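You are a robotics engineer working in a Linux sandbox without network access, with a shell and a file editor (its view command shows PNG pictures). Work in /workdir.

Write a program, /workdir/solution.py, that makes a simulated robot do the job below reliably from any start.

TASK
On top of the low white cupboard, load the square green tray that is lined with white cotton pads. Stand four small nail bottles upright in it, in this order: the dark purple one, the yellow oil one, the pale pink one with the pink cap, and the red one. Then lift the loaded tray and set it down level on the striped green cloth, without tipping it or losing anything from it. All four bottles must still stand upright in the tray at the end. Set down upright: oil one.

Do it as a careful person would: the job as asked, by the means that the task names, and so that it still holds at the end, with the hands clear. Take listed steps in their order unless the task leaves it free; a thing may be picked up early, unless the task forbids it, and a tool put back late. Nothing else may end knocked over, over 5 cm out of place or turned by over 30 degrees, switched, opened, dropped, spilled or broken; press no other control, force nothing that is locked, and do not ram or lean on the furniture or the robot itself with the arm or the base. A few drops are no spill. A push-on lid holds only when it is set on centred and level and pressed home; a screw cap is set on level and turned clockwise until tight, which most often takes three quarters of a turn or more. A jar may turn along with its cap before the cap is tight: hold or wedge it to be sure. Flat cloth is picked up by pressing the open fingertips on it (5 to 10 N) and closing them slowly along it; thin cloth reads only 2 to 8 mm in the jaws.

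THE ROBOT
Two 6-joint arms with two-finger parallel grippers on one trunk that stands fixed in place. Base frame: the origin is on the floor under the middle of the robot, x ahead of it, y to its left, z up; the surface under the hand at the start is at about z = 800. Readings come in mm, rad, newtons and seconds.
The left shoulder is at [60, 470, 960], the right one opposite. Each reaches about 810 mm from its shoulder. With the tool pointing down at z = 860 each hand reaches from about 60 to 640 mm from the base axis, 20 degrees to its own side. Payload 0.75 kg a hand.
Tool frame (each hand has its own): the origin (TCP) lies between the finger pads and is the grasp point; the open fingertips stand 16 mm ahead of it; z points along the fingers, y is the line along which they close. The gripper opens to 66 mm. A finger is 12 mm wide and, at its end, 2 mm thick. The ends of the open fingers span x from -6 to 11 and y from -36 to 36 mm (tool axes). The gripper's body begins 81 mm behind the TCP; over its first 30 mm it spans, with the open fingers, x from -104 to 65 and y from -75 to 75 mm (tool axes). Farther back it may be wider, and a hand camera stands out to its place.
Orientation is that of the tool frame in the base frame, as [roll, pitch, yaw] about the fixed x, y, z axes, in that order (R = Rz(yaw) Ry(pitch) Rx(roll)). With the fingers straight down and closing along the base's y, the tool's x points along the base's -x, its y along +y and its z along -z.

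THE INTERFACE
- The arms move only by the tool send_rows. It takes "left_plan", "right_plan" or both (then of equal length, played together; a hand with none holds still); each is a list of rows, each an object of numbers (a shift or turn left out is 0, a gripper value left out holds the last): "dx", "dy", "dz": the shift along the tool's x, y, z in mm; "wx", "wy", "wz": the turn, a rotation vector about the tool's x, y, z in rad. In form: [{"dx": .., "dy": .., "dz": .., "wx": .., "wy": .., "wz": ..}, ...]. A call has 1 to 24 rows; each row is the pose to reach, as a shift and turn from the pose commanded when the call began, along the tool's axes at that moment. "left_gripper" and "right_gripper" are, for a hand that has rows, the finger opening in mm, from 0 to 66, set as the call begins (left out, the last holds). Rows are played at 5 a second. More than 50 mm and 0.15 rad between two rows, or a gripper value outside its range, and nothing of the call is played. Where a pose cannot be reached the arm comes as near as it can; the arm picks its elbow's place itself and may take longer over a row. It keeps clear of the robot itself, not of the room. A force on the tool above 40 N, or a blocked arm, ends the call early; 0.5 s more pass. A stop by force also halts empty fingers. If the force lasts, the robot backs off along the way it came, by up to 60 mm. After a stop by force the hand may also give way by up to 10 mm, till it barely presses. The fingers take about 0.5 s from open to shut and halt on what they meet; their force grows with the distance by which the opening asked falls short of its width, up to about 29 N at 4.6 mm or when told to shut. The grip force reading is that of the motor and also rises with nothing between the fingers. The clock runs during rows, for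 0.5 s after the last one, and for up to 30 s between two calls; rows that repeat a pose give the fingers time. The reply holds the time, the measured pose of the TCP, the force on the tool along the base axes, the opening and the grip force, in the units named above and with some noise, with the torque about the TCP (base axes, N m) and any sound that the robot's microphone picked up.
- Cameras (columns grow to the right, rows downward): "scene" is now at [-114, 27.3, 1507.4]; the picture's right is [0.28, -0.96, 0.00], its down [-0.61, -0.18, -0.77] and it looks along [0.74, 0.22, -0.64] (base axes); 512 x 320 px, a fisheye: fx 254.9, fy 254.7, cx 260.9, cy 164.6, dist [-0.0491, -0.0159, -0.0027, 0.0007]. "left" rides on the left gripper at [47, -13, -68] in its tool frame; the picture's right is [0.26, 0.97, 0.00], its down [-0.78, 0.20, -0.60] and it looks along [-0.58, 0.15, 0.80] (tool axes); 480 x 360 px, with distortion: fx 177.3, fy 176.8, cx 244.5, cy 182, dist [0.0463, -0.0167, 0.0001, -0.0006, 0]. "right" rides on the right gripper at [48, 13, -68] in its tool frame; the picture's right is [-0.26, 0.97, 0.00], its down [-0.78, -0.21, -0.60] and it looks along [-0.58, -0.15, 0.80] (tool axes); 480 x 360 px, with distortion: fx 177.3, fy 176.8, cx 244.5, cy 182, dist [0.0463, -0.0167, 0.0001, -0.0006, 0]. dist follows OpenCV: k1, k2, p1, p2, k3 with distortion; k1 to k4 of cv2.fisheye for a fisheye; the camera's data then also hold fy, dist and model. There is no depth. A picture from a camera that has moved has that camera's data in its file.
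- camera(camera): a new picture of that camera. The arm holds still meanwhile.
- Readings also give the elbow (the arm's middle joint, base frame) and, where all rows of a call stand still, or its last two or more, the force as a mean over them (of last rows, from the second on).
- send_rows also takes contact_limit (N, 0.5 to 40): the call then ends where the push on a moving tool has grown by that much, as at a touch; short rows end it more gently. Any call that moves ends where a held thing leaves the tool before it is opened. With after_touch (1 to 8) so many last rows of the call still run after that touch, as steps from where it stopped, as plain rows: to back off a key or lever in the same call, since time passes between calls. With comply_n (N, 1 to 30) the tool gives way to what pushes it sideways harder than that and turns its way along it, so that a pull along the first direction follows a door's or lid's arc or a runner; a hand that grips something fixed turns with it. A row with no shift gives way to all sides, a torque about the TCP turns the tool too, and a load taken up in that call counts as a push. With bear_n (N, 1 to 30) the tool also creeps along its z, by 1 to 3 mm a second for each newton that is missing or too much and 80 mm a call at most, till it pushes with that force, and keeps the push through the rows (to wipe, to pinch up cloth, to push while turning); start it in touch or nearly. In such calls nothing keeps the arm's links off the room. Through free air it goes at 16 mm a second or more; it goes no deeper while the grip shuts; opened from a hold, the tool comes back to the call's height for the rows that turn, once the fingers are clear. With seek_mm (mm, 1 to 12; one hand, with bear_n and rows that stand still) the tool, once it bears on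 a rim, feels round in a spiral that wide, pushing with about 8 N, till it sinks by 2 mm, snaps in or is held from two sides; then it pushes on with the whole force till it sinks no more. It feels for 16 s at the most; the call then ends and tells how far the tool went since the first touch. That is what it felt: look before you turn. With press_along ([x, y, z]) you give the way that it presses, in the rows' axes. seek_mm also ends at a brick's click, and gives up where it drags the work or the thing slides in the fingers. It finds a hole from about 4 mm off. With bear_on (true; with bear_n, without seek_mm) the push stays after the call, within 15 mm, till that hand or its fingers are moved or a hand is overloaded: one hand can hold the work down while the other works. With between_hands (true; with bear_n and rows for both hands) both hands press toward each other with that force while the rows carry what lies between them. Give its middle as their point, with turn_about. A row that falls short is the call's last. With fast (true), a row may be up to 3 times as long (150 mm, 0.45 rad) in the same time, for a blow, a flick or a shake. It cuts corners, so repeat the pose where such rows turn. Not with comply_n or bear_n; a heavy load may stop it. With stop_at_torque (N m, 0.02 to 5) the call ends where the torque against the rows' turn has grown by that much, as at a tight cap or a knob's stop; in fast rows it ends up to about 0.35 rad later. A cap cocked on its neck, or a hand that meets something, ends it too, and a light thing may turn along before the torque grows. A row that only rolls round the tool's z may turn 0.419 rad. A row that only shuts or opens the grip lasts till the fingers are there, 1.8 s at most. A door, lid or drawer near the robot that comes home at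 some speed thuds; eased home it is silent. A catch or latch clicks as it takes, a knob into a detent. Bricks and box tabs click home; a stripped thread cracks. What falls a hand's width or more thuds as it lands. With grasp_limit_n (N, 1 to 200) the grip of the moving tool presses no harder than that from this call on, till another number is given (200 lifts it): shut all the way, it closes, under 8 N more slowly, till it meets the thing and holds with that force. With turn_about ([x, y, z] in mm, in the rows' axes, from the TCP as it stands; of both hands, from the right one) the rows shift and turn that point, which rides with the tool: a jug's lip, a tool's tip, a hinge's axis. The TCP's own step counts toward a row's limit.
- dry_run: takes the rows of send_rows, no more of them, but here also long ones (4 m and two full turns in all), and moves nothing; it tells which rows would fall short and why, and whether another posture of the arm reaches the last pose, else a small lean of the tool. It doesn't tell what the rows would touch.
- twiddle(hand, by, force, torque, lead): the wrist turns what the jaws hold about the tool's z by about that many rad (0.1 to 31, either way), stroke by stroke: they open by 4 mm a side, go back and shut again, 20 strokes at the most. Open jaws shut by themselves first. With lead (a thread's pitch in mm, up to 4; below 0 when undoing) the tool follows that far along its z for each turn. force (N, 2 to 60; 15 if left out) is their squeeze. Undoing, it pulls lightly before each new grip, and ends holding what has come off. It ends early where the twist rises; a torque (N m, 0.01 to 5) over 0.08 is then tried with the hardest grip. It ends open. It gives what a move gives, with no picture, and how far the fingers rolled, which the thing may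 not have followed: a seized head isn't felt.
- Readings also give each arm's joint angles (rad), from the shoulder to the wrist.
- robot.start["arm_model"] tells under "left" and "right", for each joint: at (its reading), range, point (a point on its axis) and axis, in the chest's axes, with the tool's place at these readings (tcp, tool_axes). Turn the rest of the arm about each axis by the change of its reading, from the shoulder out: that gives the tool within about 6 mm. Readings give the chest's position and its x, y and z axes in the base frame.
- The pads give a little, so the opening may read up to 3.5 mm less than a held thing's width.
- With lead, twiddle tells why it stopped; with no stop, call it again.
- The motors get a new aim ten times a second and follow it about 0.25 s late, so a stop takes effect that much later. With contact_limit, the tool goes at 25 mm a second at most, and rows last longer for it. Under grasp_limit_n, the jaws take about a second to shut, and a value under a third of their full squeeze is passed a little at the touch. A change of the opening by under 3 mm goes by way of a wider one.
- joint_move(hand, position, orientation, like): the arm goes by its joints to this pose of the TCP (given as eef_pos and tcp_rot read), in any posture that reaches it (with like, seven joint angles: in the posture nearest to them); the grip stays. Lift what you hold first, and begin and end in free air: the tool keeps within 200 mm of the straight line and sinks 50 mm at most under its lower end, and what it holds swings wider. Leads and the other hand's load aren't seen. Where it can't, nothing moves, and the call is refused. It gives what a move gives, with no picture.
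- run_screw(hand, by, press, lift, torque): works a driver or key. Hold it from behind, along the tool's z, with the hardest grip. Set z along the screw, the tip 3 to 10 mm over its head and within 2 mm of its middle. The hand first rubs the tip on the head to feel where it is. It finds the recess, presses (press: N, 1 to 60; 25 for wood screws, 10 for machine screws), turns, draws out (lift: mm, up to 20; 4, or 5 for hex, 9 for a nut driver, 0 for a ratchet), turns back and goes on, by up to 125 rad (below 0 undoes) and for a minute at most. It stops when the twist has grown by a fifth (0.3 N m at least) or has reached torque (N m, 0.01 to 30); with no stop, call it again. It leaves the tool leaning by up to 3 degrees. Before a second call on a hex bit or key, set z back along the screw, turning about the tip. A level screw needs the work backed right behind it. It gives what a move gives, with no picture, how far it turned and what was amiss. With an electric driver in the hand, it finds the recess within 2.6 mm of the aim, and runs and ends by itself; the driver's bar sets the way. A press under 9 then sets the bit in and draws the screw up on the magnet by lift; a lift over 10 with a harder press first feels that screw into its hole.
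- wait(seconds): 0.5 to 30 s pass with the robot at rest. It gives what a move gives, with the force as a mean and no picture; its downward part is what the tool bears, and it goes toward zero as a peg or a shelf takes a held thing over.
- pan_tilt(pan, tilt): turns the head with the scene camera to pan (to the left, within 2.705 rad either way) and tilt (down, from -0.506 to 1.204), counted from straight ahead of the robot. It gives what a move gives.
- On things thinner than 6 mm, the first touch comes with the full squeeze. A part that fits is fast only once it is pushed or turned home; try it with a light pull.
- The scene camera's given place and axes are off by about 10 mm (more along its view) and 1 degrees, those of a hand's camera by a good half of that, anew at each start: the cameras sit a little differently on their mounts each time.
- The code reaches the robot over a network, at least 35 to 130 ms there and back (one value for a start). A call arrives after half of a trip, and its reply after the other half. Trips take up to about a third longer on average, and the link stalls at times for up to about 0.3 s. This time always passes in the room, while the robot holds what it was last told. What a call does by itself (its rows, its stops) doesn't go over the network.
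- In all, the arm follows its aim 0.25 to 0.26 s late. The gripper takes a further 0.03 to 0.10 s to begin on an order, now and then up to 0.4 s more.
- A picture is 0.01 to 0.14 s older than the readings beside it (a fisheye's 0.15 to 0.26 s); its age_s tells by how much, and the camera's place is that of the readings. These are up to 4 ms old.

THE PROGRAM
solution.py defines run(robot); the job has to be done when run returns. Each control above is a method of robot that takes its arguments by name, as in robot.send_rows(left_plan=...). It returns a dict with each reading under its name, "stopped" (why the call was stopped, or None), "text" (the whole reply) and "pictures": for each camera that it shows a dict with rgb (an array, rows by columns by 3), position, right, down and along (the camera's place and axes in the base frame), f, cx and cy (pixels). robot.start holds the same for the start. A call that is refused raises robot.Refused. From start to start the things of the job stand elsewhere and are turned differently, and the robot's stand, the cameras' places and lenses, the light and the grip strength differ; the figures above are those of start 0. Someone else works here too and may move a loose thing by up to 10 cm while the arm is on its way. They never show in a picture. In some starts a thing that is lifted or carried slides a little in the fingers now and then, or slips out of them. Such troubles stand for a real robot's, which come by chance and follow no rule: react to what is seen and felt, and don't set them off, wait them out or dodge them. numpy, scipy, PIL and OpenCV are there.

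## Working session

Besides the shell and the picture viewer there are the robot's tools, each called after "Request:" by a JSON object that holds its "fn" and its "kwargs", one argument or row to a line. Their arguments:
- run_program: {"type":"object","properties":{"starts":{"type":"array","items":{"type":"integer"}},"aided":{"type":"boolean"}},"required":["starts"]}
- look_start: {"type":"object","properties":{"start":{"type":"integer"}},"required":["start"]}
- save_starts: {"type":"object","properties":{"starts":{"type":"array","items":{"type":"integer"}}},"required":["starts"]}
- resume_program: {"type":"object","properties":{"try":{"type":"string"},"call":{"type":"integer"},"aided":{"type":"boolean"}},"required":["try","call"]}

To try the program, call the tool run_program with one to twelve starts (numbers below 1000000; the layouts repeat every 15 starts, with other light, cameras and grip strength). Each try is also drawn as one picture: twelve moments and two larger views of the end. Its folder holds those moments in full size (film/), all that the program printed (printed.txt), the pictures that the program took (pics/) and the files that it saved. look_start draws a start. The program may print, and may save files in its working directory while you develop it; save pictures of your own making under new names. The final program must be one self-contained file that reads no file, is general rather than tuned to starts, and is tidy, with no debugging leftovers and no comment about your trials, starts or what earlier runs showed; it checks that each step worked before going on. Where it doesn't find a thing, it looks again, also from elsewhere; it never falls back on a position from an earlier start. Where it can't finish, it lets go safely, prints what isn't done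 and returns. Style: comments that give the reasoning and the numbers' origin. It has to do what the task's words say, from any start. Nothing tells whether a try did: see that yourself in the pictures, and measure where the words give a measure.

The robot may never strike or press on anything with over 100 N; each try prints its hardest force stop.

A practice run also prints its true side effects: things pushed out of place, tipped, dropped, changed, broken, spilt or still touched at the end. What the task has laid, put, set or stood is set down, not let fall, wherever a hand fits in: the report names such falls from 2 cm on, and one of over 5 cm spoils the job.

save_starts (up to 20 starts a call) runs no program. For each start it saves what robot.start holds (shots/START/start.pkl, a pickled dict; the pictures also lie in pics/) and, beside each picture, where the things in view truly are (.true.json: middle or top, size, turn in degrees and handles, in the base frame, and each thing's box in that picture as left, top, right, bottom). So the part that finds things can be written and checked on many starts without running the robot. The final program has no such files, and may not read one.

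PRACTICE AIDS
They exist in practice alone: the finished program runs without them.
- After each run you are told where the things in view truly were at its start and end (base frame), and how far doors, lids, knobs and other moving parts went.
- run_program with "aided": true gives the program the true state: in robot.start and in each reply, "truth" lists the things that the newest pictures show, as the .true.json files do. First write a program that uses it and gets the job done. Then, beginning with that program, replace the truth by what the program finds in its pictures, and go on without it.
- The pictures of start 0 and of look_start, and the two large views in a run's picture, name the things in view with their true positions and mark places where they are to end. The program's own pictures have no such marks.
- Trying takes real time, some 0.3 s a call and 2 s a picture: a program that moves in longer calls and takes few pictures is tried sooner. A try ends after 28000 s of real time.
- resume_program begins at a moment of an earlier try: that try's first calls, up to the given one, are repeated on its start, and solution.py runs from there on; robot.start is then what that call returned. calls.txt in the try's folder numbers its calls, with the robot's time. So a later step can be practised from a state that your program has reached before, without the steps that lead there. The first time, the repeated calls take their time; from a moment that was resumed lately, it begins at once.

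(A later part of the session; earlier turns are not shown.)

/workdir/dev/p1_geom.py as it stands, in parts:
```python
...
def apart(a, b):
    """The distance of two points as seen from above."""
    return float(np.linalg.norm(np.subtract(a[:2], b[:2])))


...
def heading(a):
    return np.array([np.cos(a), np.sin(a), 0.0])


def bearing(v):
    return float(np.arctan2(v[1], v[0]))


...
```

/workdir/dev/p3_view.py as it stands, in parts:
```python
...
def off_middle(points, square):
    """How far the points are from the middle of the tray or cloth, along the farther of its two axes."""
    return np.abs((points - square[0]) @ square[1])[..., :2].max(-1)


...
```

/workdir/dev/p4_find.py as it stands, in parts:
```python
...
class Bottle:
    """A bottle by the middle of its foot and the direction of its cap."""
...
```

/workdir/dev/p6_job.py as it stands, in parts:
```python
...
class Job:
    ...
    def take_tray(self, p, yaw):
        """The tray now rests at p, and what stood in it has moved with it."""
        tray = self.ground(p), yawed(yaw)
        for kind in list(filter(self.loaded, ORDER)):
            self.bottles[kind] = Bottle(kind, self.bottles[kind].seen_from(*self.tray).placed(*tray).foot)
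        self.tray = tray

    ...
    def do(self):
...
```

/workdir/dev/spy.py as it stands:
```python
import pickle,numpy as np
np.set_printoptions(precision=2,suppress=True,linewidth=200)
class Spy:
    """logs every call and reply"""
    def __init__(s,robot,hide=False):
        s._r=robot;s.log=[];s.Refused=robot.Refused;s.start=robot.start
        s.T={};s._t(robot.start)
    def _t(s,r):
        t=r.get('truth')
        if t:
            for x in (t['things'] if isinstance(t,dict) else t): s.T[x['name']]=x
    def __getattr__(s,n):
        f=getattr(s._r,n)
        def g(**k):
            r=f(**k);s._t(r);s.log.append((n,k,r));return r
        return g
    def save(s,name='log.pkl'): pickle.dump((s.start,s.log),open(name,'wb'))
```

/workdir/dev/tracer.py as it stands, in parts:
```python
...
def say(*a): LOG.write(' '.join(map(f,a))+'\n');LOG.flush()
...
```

```bash
cd /workdir/dev && cut -c1-220 ../runs/036*/trace.txt
```

```text
2 278s free_hand
45 387s survey tray (-6.4,0.3,0.0) cloth (-1.0,3.0,0.0) (-19.6,-17.7,22.0) (-18.3,-17.5,28.3) (-8.6,-22.2,30.6) (-16.6,-20.2,18.4) 0 ['purple', 'oil', 'pink', 'red'] [] true (435.0,-18.0,800.0) tilt 0 yaw -106.0
54 410s take_fallen purple tool (23.9,0.0,12.9) err (-17.8,-18.1,21.3) tilt 87.4 true (483.0,-15.0,795.0) tilt 87 yaw -42.0 w 27.8
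69 451s move_fallen purple True (410.3,-235.2,814.9) (-85.3,52.1,0.1) true (416.0,-236.0,795.0) tilt 93 yaw 69.0
77 473s take_fallen purple tool (52.5,0.0,46.5) err (16.1,-12.9,22.6) tilt 90.0 true (416.0,-236.0,795.0) tilt 93 yaw 67.0 w 16.6
83 495s in_hand purple tool (55.2,0.0,43.7) err (-7.7,-0.0,-0.1) tilt 1.9 true (537.0,-95.0,840.0) tilt 4 yaw -172.0 w 16.6
91 511s move_fallen purple True (534.9,-92.0,820.2) (-1.3,-1.1,100.0) true (540.0,-94.0,800.0) tilt 0 yaw -172.0
91 511s free_hand
98 523s survey tray (-6.2,0.4,0.0) cloth (-1.0,3.0,0.0) (-4.4,0.4,-1.0) (-16.7,-20.2,28.4) (-9.5,-21.7,29.0) (-17.2,-19.9,19.3) 0 ['oil', 'pink', 'red'] [] true (435.0,-18.0,800.0) tilt 0 yaw -106.0
107 544s take_fallen oil tool (15.9,0.0,0.2) err (-18.4,-19.4,28.3) tilt 104.5 true (496.0,53.0,798.0) tilt 106 yaw -15.0 w 28.2
120 583s move_fallen oil True (409.9,-231.2,815.8) (-86.8,49.6,-1.2) true (416.0,-233.0,796.0) tilt 93 yaw 61.0
126 601s take_fallen oil tool (53.0,0.0,46.5) err (16.7,-11.0,22.2) tilt 90.7 true (416.0,-232.0,796.0) tilt 93 yaw 58.0 w 16.6
132 625s in_hand oil tool (56.0,0.0,43.7) err (-8.1,-0.3,-0.5) tilt 1.7 true (540.0,1.0,883.0) tilt 4 yaw -126.0 w 17.0
139 642s move_fallen oil True (534.4,2.6,820.1) (-0.3,0.1,100.0) true (541.0,1.0,800.0) tilt 0 yaw -126.0
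139 642s free_hand
146 654s survey tray (-6.2,0.3,0.0) cloth (-1.0,3.0,0.0) (-4.6,0.4,-0.6) (-4.2,1.4,-0.7) (-9.1,-21.9,28.0) (-17.4,-19.9,19.9) 0 ['pink', 'red'] [] true (435.0,-18.0,800.0) tilt 0 yaw -106.0
154 674s take_fallen pink tool (18.8,0.0,1.4) err (-8.7,-21.9,28.1) tilt 93.3 true (392.0,7.0,794.0) tilt 88 yaw -178.0 w 28.8
155 move_fallen MISHAP the right arm was stopped: stopped in row 12 (right hand): the held thing left the tool; the commanded pose is now the measured one
157 681s free_hand
171 712s survey tray (-6.4,0.2,0.0) cloth (-4.0,3.0,0.0) (-4.9,0.5,-0.4) (-3.4,1.7,-0.7) (-14.3,-17.1,23.2) (-16.6,-20.4,20.5) 0 ['pink', 'red'] [] true (435.0,-18.0,800.0) tilt 0 yaw -106.0
181 740s take_fallen red tool (-54.9,0.0,-6.1) err (-17.1,-20.5,19.5) tilt 83.0 true (428.0,39.0,798.0) tilt 81 yaw -38.0 w 16.6
194 775s move_fallen red True (408.1,-236.4,815.5) (-86.4,50.4,-0.5) true (414.0,-238.0,796.0) tilt 92 yaw 65.0
201 795s take_fallen red tool (53.2,0.0,47.1) err (16.7,-12.1,22.2) tilt 90.3 true (414.0,-237.0,796.0) tilt 92 yaw 62.0 w 17.0
207 816s in_hand red tool (55.3,0.0,44.3) err (-8.5,-0.9,-1.2) tilt 2.0 true (468.0,97.0,839.0) tilt 4 yaw -136.0 w 17.0
214 831s move_fallen red True (463.6,100.5,819.6) (-1.1,0.2,100.0) true (469.0,99.0,800.0) tilt 0 yaw -136.0
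214 831s free_hand
221 843s survey tray (-6.2,0.6,0.0) cloth (-1.0,3.0,0.0) (-4.7,0.4,-0.7) (-3.1,2.1,-1.0) (-12.6,-19.7,23.8) (-3.7,1.4,-0.5) 0 ['pink'] [] true (435.0,-19.0,800.0) tilt 0 yaw -106.0
228 865s take_fallen pink tool (-55.0,0.0,-3.2) err (-13.3,-21.9,24.1) tilt 93.4 true (388.0,1.0,794.0) tilt 89 yaw 177.0 w 17.3
239 894s move_fallen pink True (410.0,-234.9,817.1) (-87.4,48.6,-2.5) true (416.0,-235.0,795.0) tilt 93 yaw -127.0
247 916s take_fallen pink tool (55.0,0.0,45.6) err (15.8,-10.3,25.6) tilt 91.5 true (417.0,-235.0,796.0) tilt 93 yaw -131.0 w 16.6
248 move_fallen MISHAP the right arm was stopped: stopped in row 12 (right hand): the held thing left the tool; the commanded pose is now the measured one
250 924s free_hand
264 957s survey tray (-6.6,0.7,0.0) cloth (-4.0,3.0,0.0) (-4.6,0.2,-1.0) (-3.0,2.1,-1.0) (14.4,-11.3,22.4) (-3.4,1.2,-0.4) 0 ['pink'] [] true (431.0,-22.0,800.0) tilt 0 yaw -112.0
270 981s take_fallen pink tool (55.1,0.0,43.7) err (17.0,-12.5,23.9) tilt 91.2 true (398.0,-222.0,796.0) tilt 93 yaw -126.0 w 16.6
276 1002s in_hand pink tool (57.2,0.0,40.9) err (-9.2,-0.3,-1.5) tilt 1.8 true (392.0,94.0,836.0) tilt 2 yaw 176.0 w 16.6
289 1027s move_fallen pink True (391.3,95.8,819.2) (-1.5,0.8,100.0) true (397.0,95.0,800.0) tilt 0 yaw 176.0
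296 1039s pick purple tool (23.1,0.0,67.4) err (-8.2,1.3,0.9) tilt 0.4 true (541.0,-94.0,800.0) tilt 2 yaw -172.0 w 17.0
299 1043s in_hand purple tool (23.0,-0.0,66.8) err (-8.3,1.5,1.2) tilt 0.9 true (539.0,-94.0,820.0) tilt 2 yaw -172.0 w 17.0
305 1053s in_hand purple tool (23.5,-0.0,67.3) err (-8.9,0.1,-0.1) tilt 1.2 true (460.0,-51.0,818.0) tilt 2 yaw -164.0 w 17.0
311 1062s load purple in tray (-15.5,-35.9,1.7) err (-6.7,-0.0,-0.3) true (458.0,-50.0,802.0) tilt 1 yaw -159.0 tray (-7.3,-0.2,0.0) true (431.0,-22.0,800.0) tilt 0 yaw -112.0
320 1073s pick oil tool (31.7,-0.0,63.8) err (-6.7,1.6,1.2) tilt 2.3 true (540.0,1.0,800.0) tilt 1 yaw -126.0 w 17.0
325 1080s in_hand oil tool (32.4,0.0,63.1) err (-7.3,1.6,0.4) tilt 1.2 true (539.0,0.0,819.0) tilt 1 yaw -126.0 w 17.0
330 1087s in_hand oil tool (32.7,0.0,63.1) err (-7.9,0.5,0.4) tilt 0.5 true (503.0,0.0,821.0) tilt 2 yaw -124.0 w 17.0
334 1093s in_hand oil tool (32.6,-0.0,63.4) err (-8.8,-0.6,0.8) tilt 1.3 true (472.0,-2.0,820.0) tilt 2 yaw -122.0 w 17.0
336 1095s in_hand oil tool (32.4,-0.0,63.0) err (-8.6,0.2,0.4) tilt 0.6 true (473.0,-1.0,819.0) tilt 2 yaw -122.0 w 17.0
344 1108s load oil in tray (36.3,-29.4,1.5) err (-6.8,-0.3,-0.5) true (472.0,1.0,802.0) tilt 0 yaw -119.0 tray (-6.6,-0.1,0.0) true (431.0,-22.0,800.0) tilt 0 yaw -112.0
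356 1122s pick pink tool (28.5,-0.0,61.2) err (-8.1,-1.7,0.3) tilt 0.6 true (397.0,95.0,800.0) tilt 0 yaw 176.0 w 17.3
359 1127s in_hand pink tool (28.2,0.0,61.3) err (-7.9,-1.3,-0.0) tilt 0.6 true (396.0,95.0,822.0) tilt 0 yaw 177.0 w 17.3
365 1139s in_hand pink tool (28.3,-0.0,61.6) err (-8.7,-2.3,0.3) tilt 0.4 true (391.0,-19.0,819.0) tilt 0 yaw 171.0 w 17.3
374 1153s load pink in tray (-14.0,38.2,2.2) err (-7.9,-1.5,0.2) true (391.0,-19.0,802.0) tilt 0 yaw 171.0 tray (-7.3,0.1,0.0) true (431.0,-22.0,800.0) tilt 0 yaw -112.0
386 1168s pick red tool (37.0,-0.0,57.5) err (-7.1,1.0,-0.2) tilt 1.3 true (468.0,99.0,800.0) tilt 0 yaw -136.0 w 17.3
389 1172s in_hand red tool (37.3,-0.0,57.5) err (-7.3,0.7,-0.5) tilt 0.9 true (467.0,99.0,822.0) tilt 1 yaw -136.0 w 17.3
395 1182s in_hand red tool (36.8,-0.0,57.4) err (-7.8,-1.0,-0.4) tilt 0.4 true (414.0,24.0,817.0) tilt 2 yaw -136.0 w 17.3
404 1195s load red in tray (36.7,32.4,1.2) err (-7.1,-0.7,-0.8) true (414.0,24.0,802.0) tilt 0 yaw -136.0 tray (-7.4,-0.7,0.0) true (431.0,-22.0,800.0) tilt 0 yaw -112.0
411 1207s survey tray (-6.4,0.9,0.0) cloth (-2.0,3.0,0.0) (-4.8,0.2,-1.3) (-4.2,0.6,-1.4) (-6.8,-0.3,-1.3) (-6.0,1.0,-1.4) 4 [] [] true (431.0,-22.0,800.0) tilt 0 yaw -112.0
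429 1243s take_wall tip (401.5,-77.6,4.7) 0.3 33.0 true (433.0,-18.0,800.0) tilt 0 yaw -112.0
431 1247s check_pinch tip (398.9,-79.6,36.6) 0.3 33.2 true (430.0,-20.0,831.0) tilt 1 yaw -112.0 [1, 1, 1, 1] sag 0.1
433 1250s check_pinch tip (402.2,-139.6,34.0) 0.3 33.3 true (427.0,-78.0,829.0) tilt 0 yaw -106.0 [0, 0, 0, 0] sag 0.1
435 1254s check_pinch tip (409.7,-197.1,36.6) 0.3 32.8 true (429.0,-135.0,832.0) tilt 1 yaw -101.0 [1, 1, 0, 0] sag 0.1
437 1258s check_pinch tip (417.5,-254.0,37.0) 0.3 32.5 true (431.0,-190.0,833.0) tilt 1 yaw -96.0 [1, 1, 1, 1] sag 0.2
439 1261s check_pinch tip (423.3,-310.8,36.0) 0.3 32.8 true (430.0,-247.0,832.0) tilt 1 yaw -90.0 [1, 1, 1, 1] sag 0.0
456 1300s survey tray (-6.4,-0.5,0.0) cloth (-2.0,3.0,0.0) (-5.0,1.0,-0.2) (-4.8,1.5,0.0) (-5.3,0.8,1.0) (-5.6,0.6,-0.1) 4 [] [] true (429.0,-245.0,805.0) tilt 0 yaw -89.0
RESULT [] False
STOP 155 stopped in row 12 (right hand): the held thing left the tool; the commanded pose is now the measured one
STOP 248 stopped in row 12 (right hand): the held thing left the tool; the commanded pose is now the measured one
```

View /workdir/runs/036_start10010/film.png

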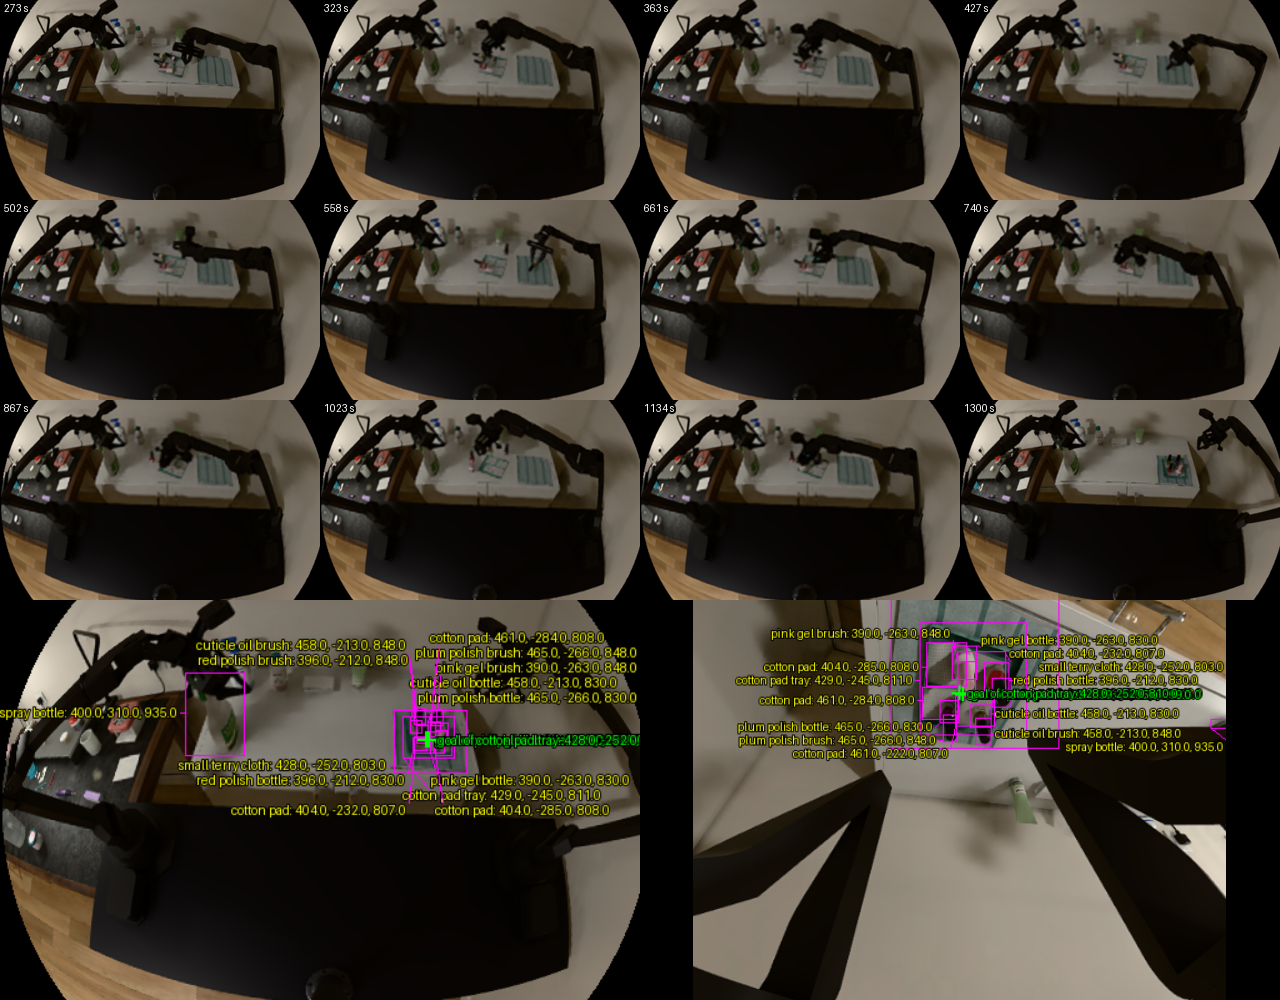

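```bash
cd /workdir/dev && cat >> inject.py <<'E'
def shuffled(job):
    """as if things had been moved: the beliefs are shifted by 60 to 100 mm"""
    import tracer
    rng=np.random.default_rng(int(abs(job.hand.q.sum())*1e4));done=set();load0,wall0,grip0=job.load,job.take_wall,job.wall_grip
    def way(p,ok):
        while True:
            d=rng.uniform(60,100)*heading(rng.uniform(0,2*np.pi))
            if ok(p+d):return d
    def free(p):return min(apart(p,q) for q in job.places)<25
    tray_at=rng.choice(['purple','oil','pink'])
    def load(kind):
        if kind not in done:
            done.add(kind);b=job.bottles[kind]
            if kind==tray_at:
                d=way(job.tray[0],lambda p:free(p) and off_middle(p,job.cloth)>120);job.take_tray(job.tray[0]+d,bearing(job.tray[1][:,0])+.3);tracer.say('SHIFT tray',d)
            else:
                d=way(b.foot,lambda p:free(p) and off_middle(p,job.tray)>70);job.bottles[kind]=Bottle(kind,b.foot+d);tracer.say('SHIFT',kind,d)
        return load0(kind)
    def wall_grip(bottles):
        if bottles and 'tray' not in done:
            done.add('tray');d=way(job.tray[0],free);job.take_tray(job.tray[0]+d,bearing(job.tray[1][:,0]));tracer.say('SHIFT loaded tray',d)
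            bottles=list(job.bottles.values())
        elif bottles and 'cloth' not in done:
            done.add('cloth');d=np.array([0,rng.uniform(60,100),0]);job.cloth=job.cloth[0]+d,job.cloth[1];tracer.say('SHIFT cloth',d)
        return grip0(bottles)
    job.load,job.wall_grip=load,wall_grip
    return job.do()
E
cat > ../solution.py <<'X'
import sys; sys.path.insert(0,'/workdir/dev')
import tracer
from inject import *
def run(robot): tracer.run(robot,None,shuffled)
X
python3 -c "import inject"
```

```text
(no output)
```

Request:
{"fn": "run_program", "kwargs": {
  "starts": [24,25,26,28],
  "aided": true
}}

```text
start 24: the program ran to its end; ended at 544 s after 290 calls; force stops 0; side effects: none; picture: runs/037_start24/film.png
truly, at the start (base frame, mm): plum polish bottle middle [495.0, -140.0, 823.0], turned -90.0 degrees; pad tray top [364.0, -69.0, 804.0], turned -74.0 degrees; cuticle oil bottle middle [495.0, -40.0, 823.0], turned -90.0 degrees; pink gel bottle middle [450.0, 50.0, 823.0], turned -90.0 degrees; red polish bottle middle [340.0, 60.0, 823.0], turned -90.0 degrees; cotton pad tray middle [364.0, -69.0, 806.0], turned -74.0 degrees; small terry cloth middle [377.0, -302.0, 803.0], its own corners [[278.0, -198.0, 803.0], [272.0, -396.0, 803.0], [471.0, -402.0, 803.0], [477.0, -205.0, 803.0]], 100% lying open; red polish brush middle [340.0, 60.0, 841.0], turned -90.0 degrees; spray bottle trigger middle [313.0, 260.0, 1025.0], turned to -0.0 degrees (shut 0.0, open 20.0); pink gel brush middle [450.0, 50.0, 841.0], turned -90.0 degrees; cotton pad middle [332.0, -51.0, 802.0], its own corners [[300.0, -29.0, 802.0], [312.0, -78.0, 802.0], [363.0, -73.0, 802.0], [351.0, -24.0, 802.0]], 100% lying open; spray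 bottle middle [350.0, 260.0, 935.0], turned 0.0 degrees; cotton pad middle [390.0, -34.0, 802.0], its own corners [[356.0, -15.0, 802.0], [373.0, -63.0, 802.0], [423.0, -52.0, 802.0], [406.0, -5.0, 802.0]], 100% lying open; plum polish brush middle [495.0, -140.0, 841.0], turned -90.0 degrees; cuticle oil brush middle [495.0, -40.0, 841.0], turned -90.0 degrees; cotton pad middle [349.0, -108.0, 802.0], its own corners [[316.0, -88.0, 802.0], [331.0, -136.0, 802.0], [381.0, -128.0, 802.0], [366.0, -80.0, 802.0]], 100% lying open
truly, at the end (base frame, mm): plum polish bottle middle [346.0, -265.0, 830.0], turned -85.0 degrees; pad tray top [375.0, -297.0, 809.0], turned -91.0 degrees; cuticle oil bottle middle [335.0, -318.0, 830.0], turned -91.0 degrees; pink gel bottle middle [415.0, -315.0, 830.0], turned -111.0 degrees; red polish bottle middle [409.0, -263.0, 830.0], turned -86.0 degrees; cotton pad tray middle [375.0, -297.0, 811.0], turned -91.0 degrees; small terry cloth middle [378.0, -302.0, 803.0], its own corners [[278.0, -198.0, 803.0], [272.0, -395.0, 803.0], [471.0, -402.0, 803.0], [477.0, -205.0, 803.0]], 100% lying open; spray bottle trigger middle [313.0, 260.0, 1025.0], turned to -0.0 degrees (shut 0.0, open 20.0); cuticle oil brush middle [335.0, -318.0, 848.0], turned -91.0 degrees; plum polish brush middle [346.0, -266.0, 848.0], turned -85.0 degrees; spray bottle middle [350.0, 260.0, 935.0], turned 0.0 degrees; pink gel brush middle [415.0, -315.0, 848.0], turned -111.0 degrees; red polish brush middle [409.0, -263.0, 848.0], turned -86.0 degrees; cotton pad middle [349.0, -334.0, 807.0], its own corners [[322.0, -307.0, 807.0], [326.0, -357.0, 807.0], [376.0, -360.0, 807.0], [371.0, -310.0, 807.0]], 100% lying open; cotton pad middle [349.0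, -272.0, 807.0], its own corners [[325.0, -242.0, 807.0], [323.0, -292.0, 807.0], [373.0, -302.0, 807.0], [375.0, -251.0, 807.0]], 100% lying open; cotton pad middle [410.0, -331.0, 807.0], its own corners [[381.0, -305.0, 807.0], [387.0, -355.0, 807.0], [438.0, -356.0, 809.0], [432.0, -306.0, 807.0]], 100% lying open
truly, parts that move: spray bottle trigger turns from 0 (shut) to 20 (open) degrees: -0 at the start, -0 to -0 on the way, -0 at the end; body lotion pump bottle pump slides from 0 (shut) to 13 (open) mm: -0 at the start, -0 to -0 on the way, -0 at the end
A step failed: the tray is not under the red bottle.
A step failed: the tray is not under the hand.
The four bottles stand in the tray, and the tray stands on the cloth.

start 25: the program ran to its end; ended at 433 s after 228 calls; force stops 0; side effects: none; picture: runs/037_start25/film.png
truly, at the start (base frame, mm): plum polish bottle middle [545.0, -90.0, 823.0], turned -90.0 degrees; pad tray top [434.0, -56.0, 804.0], turned 168.0 degrees; cuticle oil bottle middle [545.0, 10.0, 823.0], turned -90.0 degrees; pink gel bottle middle [500.0, 100.0, 823.0], turned -90.0 degrees; red polish bottle middle [390.0, 110.0, 823.0], turned -90.0 degrees; cotton pad tray middle [434.0, -56.0, 806.0], turned 168.0 degrees; small terry cloth middle [427.0, -252.0, 803.0], its own corners [[328.0, -148.0, 803.0], [322.0, -346.0, 803.0], [521.0, -352.0, 803.0], [527.0, -155.0, 803.0]], 100% lying open; red polish brush middle [390.0, 110.0, 841.0], turned -90.0 degrees; spray bottle trigger middle [363.0, 310.0, 1025.0], turned to -0.0 degrees (shut 0.0, open 20.0); pink gel brush middle [500.0, 100.0, 841.0], turned -90.0 degrees; cotton pad middle [407.0, -24.0, 802.0], its own corners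 [[440.0, -5.0, 802.0], [391.0, 5.0, 802.0], [374.0, -43.0, 802.0], [423.0, -53.0, 802.0]], 100% lying open; spray bottle middle [400.0, 310.0, 935.0], turned 0.0 degrees; cuticle oil brush middle [545.0, 10.0, 841.0], turned -90.0 degrees; cotton pad middle [395.0, -83.0, 802.0], its own corners [[426.0, -60.0, 802.0], [376.0, -56.0, 802.0], [364.0, -105.0, 802.0], [414.0, -110.0, 802.0]], 100% lying open; cotton pad middle [465.0, -36.0, 802.0], its own corners [[500.0, -19.0, 802.0], [451.0, -7.0, 802.0], [431.0, -53.0, 802.0], [480.0, -66.0, 802.0]], 100% lying open; cotton pad middle [453.0, -95.0, 802.0], its own corners [[485.0, -75.0, 802.0], [435.0, -67.0, 802.0], [421.0, -116.0, 802.0], [471.0, -123.0, 802.0]], 100% lying open
truly, at the end (base frame, mm): plum polish bottle middle [389.0, -260.0, 830.0], turned -68.0 degrees; pad tray top [427.0, -247.0, 809.0], turned 176.0 degrees; cuticle oil bottle middle [398.0, -210.0, 830.0], turned -73.0 degrees; pink gel bottle middle [468.0, -262.0, 830.0], turned -95.0 degrees; red polish bottle middle [466.0, -213.0, 830.0], turned -80.0 degrees; cotton pad tray middle [427.0, -247.0, 811.0], turned 176.0 degrees; small terry cloth middle [428.0, -252.0, 803.0], its own corners [[328.0, -149.0, 803.0], [323.0, -346.0, 803.0], [521.0, -352.0, 803.0], [527.0, -155.0, 803.0]], 100% lying open; plum polish brush middle [389.0, -260.0, 848.0], turned -68.0 degrees; cuticle oil brush middle [398.0, -210.0, 848.0], turned -73.0 degrees; pink gel brush middle [468.0, -262.0, 848.0], turned -95.0 degrees; red polish brush middle [467.0, -213.0, 848.0], turned -80.0 degrees; cotton pad middle [393.0, -280.0, 807.0], its own corners [[421.0, -253.0, 807.0], [370.0, -256.0, 807.0], [366.0, -306.0, 807.0], [416.0, -304.0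, 807.0]], 100% lying open; spray bottle middle [400.0, 310.0, 935.0], turned 0.0 degrees; cotton pad middle [396.0, -221.0, 807.0], its own corners [[426.0, -197.0, 807.0], [375.0, -195.0, 807.0], [366.0, -245.0, 807.0], [416.0, -247.0, 807.0]], 100% lying open; cotton pad middle [454.0, -285.0, 807.0], its own corners [[482.0, -260.0, 807.0], [433.0, -259.0, 807.0], [426.0, -307.0, 807.0], [475.0, -310.0, 807.0]], 100% lying open; cotton pad middle [457.0, -227.0, 807.0], its own corners [[488.0, -205.0, 807.0], [438.0, -199.0, 807.0], [425.0, -249.0, 807.0], [475.0, -254.0, 807.0]], 100% lying open
truly, parts that move: spray bottle trigger turns from 0 (shut) to 20 (open) degrees: -0 at the start, -0 to -0 on the way, -0 at the end; body lotion pump bottle pump slides from 0 (shut) to 13 (open) mm: -0 at the start, -0 to -0 on the way, -0 at the end
A step failed: the right arm cannot reach [486. -71. 926.].
A step failed: the right arm was stopped: stopped in row 11 (right hand): the held thing left the tool; the commanded pose is now the measured one.
The four bottles stand in the tray, and the tray stands on the cloth.

start 26: the program ran to its end; ended at 564 s after 300 calls; force stops 0; side effects: none; picture: runs/037_start26/film.png
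truly, at the start (base frame, mm): plum polish bottle middle [545.0, -90.0, 823.0], turned -90.0 degrees; pad tray top [436.0, -75.0, 804.0], turned -1.0 degrees; cuticle oil bottle middle [545.0, 10.0, 823.0], turned -90.0 degrees; pink gel bottle middle [500.0, 100.0, 823.0], turned -90.0 degrees; red polish bottle middle [390.0, 110.0, 823.0], turned -90.0 degrees; cotton pad tray middle [436.0, -75.0, 806.0], turned -1.0 degrees; small terry cloth middle [427.0, -252.0, 803.0], its own corners [[328.0, -148.0, 803.0], [322.0, -346.0, 803.0], [521.0, -352.0, 803.0], [527.0, -155.0, 803.0]], 100% lying open; cotton pad middle [409.0, -101.0, 802.0], its own corners [[379.0, -124.0, 802.0], [429.0, -127.0, 802.0], [439.0, -77.0, 802.0], [389.0, -75.0, 802.0]], 100% lying open; red polish brush middle [390.0, 110.0, 841.0], turned -90.0 degrees; cotton pad middle [410.0, -40.0, 802.0], its own corners [[382.0, -67.0, 802.0], [432.0, -64.0, 802.0], [437.0, -14.0, 802.0], [386.0, -17.0, 802.0]], 100% lying open; spray bottle trigger middle [363.0, 310.0, 1025.0], turned to -0.0 degrees (shut 0.0, open 20.0); cotton pad middle [469.0, -101.0, 802.0], its own corners [[440.0, -127.0, 802.0], [491.0, -126.0, 802.0], [498.0, -76.0, 802.0], [447.0, -76.0, 802.0]], 100% lying open; plum polish brush middle [545.0, -90.0, 841.0], turned -90.0 degrees; cotton pad middle [469.0, -41.0, 802.0], its own corners [[443.0, -69.0, 802.0], [493.0, -64.0, 802.0], [495.0, -13.0, 802.0], [445.0, -18.0, 802.0]], 100% lying open; cuticle oil brush middle [545.0, 10.0, 841.0], turned -90.0 degrees; pink gel brush middle [500.0, 100.0, 841.0], turned -90.0 degrees
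truly, at the end (base frame, mm): plum polish bottle middle [397.0, -235.0, 830.0], turned -73.0 degrees; pad tray top [426.0, -249.0, 809.0], turned -3.0 degrees; cuticle oil bottle middle [475.0, -233.0, 829.0], turned -85.0 degrees; pink gel bottle middle [469.0, -203.0, 830.0], turned -118.0 degrees; red polish bottle middle [403.0, -201.0, 830.0], turned -102.0 degrees; cotton pad tray middle [426.0, -249.0, 811.0], turned -3.0 degrees; small terry cloth middle [428.0, -252.0, 803.0], its own corners [[328.0, -148.0, 803.0], [322.0, -346.0, 803.0], [521.0, -352.0, 803.0], [527.0, -155.0, 803.0]], 100% lying open; spray bottle trigger middle [363.0, 310.0, 1025.0], turned to -0.0 degrees (shut 0.0, open 20.0); plum polish brush middle [397.0, -234.0, 847.0], turned -73.0 degrees; red polish brush middle [403.0, -201.0, 848.0], turned -102.0 degrees; pink gel brush middle [469.0, -202.0, 848.0], turned -118.0 degrees; cuticle oil brush middle [475.0, -233.0, 847.0], turned -85.0 degrees; spray bottle middle [400.0, 310.0, 935.0], turned 0.0 degrees; cotton pad middle [403.0, -213.0, 810.0], its own corners [[375.0, -224.0, 808.0], [421.0, -232.0, 812.0], [431.0, -196.0, 807.0], [381.0, -195.0, 807.0]], 70% lying open; cotton pad middle [421.0, -286.0, 808.0], its own corners [[391.0, -309.0, 807.0], [441.0, -313.0, 807.0], [452.0, -264.0, 807.0], [402.0, -260.0, 807.0]], 100% lying open; cotton pad middle [465.0, -214.0, 809.0], its own corners [[444.0, -240.0, 807.0], [486.0, -221.0, 807.0], [490.0, -191.0, 807.0], [441.0, -199.0, 807.0]], 79% lying open
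truly, parts that move: spray bottle trigger turns from 0 (shut) to 20 (open) degrees: -0 at the start, -0 to -0 on the way, -0 at the end; body lotion pump bottle pump slides from 0 (shut) to 13 (open) mm: -0 at the start, -0 to -0 on the way, -0 at the end
A step failed: the tray is not under the hand.
A step failed: the tray sags in the fingers.
A step failed: the tray sags in the fingers.
The four bottles stand in the tray, and the tray stands on the cloth.

start 28: the program ran to its end; ended at 504 s after 271 calls; force stops 0; side effects: none; picture: runs/037_start28/film.png
truly, at the start (base frame, mm): pad tray top [356.0, -25.0, 804.0], turned -178.0 degrees; cuticle oil bottle middle [495.0, 10.0, 823.0], turned -90.0 degrees; pink gel bottle middle [450.0, 100.0, 823.0], turned -90.0 degrees; red polish bottle middle [340.0, 110.0, 823.0], turned -90.0 degrees; cotton pad tray middle [356.0, -25.0, 806.0], turned -178.0 degrees; small terry cloth middle [377.0, -252.0, 803.0], its own corners [[278.0, -148.0, 803.0], [272.0, -346.0, 803.0], [471.0, -352.0, 803.0], [477.0, -155.0, 803.0]], 100% lying open; spray bottle trigger middle [313.0, 310.0, 1025.0], turned to -0.0 degrees (shut 0.0, open 20.0); red polish brush middle [340.0, 110.0, 841.0], turned -90.0 degrees; spray bottle middle [350.0, 310.0, 935.0], turned 0.0 degrees; pink gel brush middle [450.0, 100.0, 841.0], turned -90.0 degrees; cotton pad middle [384.0, -59.0, 802.0], its own corners [[410.0, -31.0, 802.0], [360.0, -35.0, 802.0], [358.0, -86.0, 802.0], [408.0, -81.0, 802.0]], 100% lying open; cotton pad middle [324.0, -61.0, 802.0], its own corners [[349.0, -31.0, 802.0], [299.0, -39.0, 802.0], [299.0, -89.0, 802.0], [349.0, -82.0, 802.0]], 100% lying open; cotton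 pad middle [322.0, 0.0, 802.0], its own corners [[350.0, 26.0, 802.0], [299.0, 24.0, 802.0], [294.0, -26.0, 802.0], [345.0, -24.0, 802.0]], 100% lying open; cotton pad middle [382.0, 2.0, 802.0], its own corners [[411.0, 27.0, 802.0], [361.0, 27.0, 802.0], [353.0, -23.0, 802.0], [403.0, -23.0, 802.0]], 100% lying open; cuticle oil brush middle [495.0, 10.0, 841.0], turned -90.0 degrees; hand cream tube middle [570.0, -50.0, 865.0], turned 90.0 degrees
truly, at the end (base frame, mm): plum polish bottle middle [360.0, -294.0, 830.0], turned -79.0 degrees; pad tray top [379.0, -253.0, 809.0], turned -180.0 degrees; cuticle oil bottle middle [413.0, -283.0, 830.0], turned -89.0 degrees; pink gel bottle middle [413.0, -219.0, 830.0], turned -93.0 degrees; red polish bottle middle [357.0, -212.0, 830.0], turned -102.0 degrees; cotton pad tray middle [379.0, -253.0, 811.0], turned -180.0 degrees; small terry cloth middle [378.0, -252.0, 803.0], its own corners [[278.0, -148.0, 803.0], [272.0, -345.0, 803.0], [471.0, -352.0, 803.0], [477.0, -155.0, 803.0]], 100% lying open; spray bottle trigger middle [313.0, 310.0, 1025.0], turned to -0.0 degrees (shut 0.0, open 20.0); plum polish brush middle [360.0, -294.0, 848.0], turned -79.0 degrees; cuticle oil brush middle [413.0, -283.0, 848.0], turned -89.0 degrees; red polish brush middle [357.0, -212.0, 848.0], turned -102.0 degrees; pink gel brush middle [413.0, -219.0, 848.0], turned -93.0 degrees; spray bottle middle [350.0, 310.0, 935.0], turned 0.0 degrees; cotton pad middle [345.0, -287.0, 807.0], its own corners [[371.0, -259.0, 807.0], [320.0, -265.0, 807.0], [319.0, -315.0, 807.0], [369.0, -309.0, 807.0]], 100% lying open; cotton pad middle [404.0, -287.0, 807.0], its own corners [[431.0, -260.0, 807.0], [381.0, -263.0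, 807.0], [377.0, -314.0, 807.0], [427.0, -310.0, 807.0]], 100% lying open; cotton pad middle [344.0, -228.0, 807.0], its own corners [[370.0, -201.0, 807.0], [320.0, -204.0, 807.0], [318.0, -255.0, 807.0], [367.0, -250.0, 807.0]], 100% lying open
truly, parts that move: spray bottle trigger turns from 0 (shut) to 20 (open) degrees: -0 at the start, -0 to -0 on the way, -0 at the end; body lotion pump bottle pump slides from 0 (shut) to 13 (open) mm: -0 at the start, -0 to -0 on the way, -0 at the end
A step failed: the tray is not under the hand.
The four bottles stand in the tray, and the tray stands on the cloth.
```

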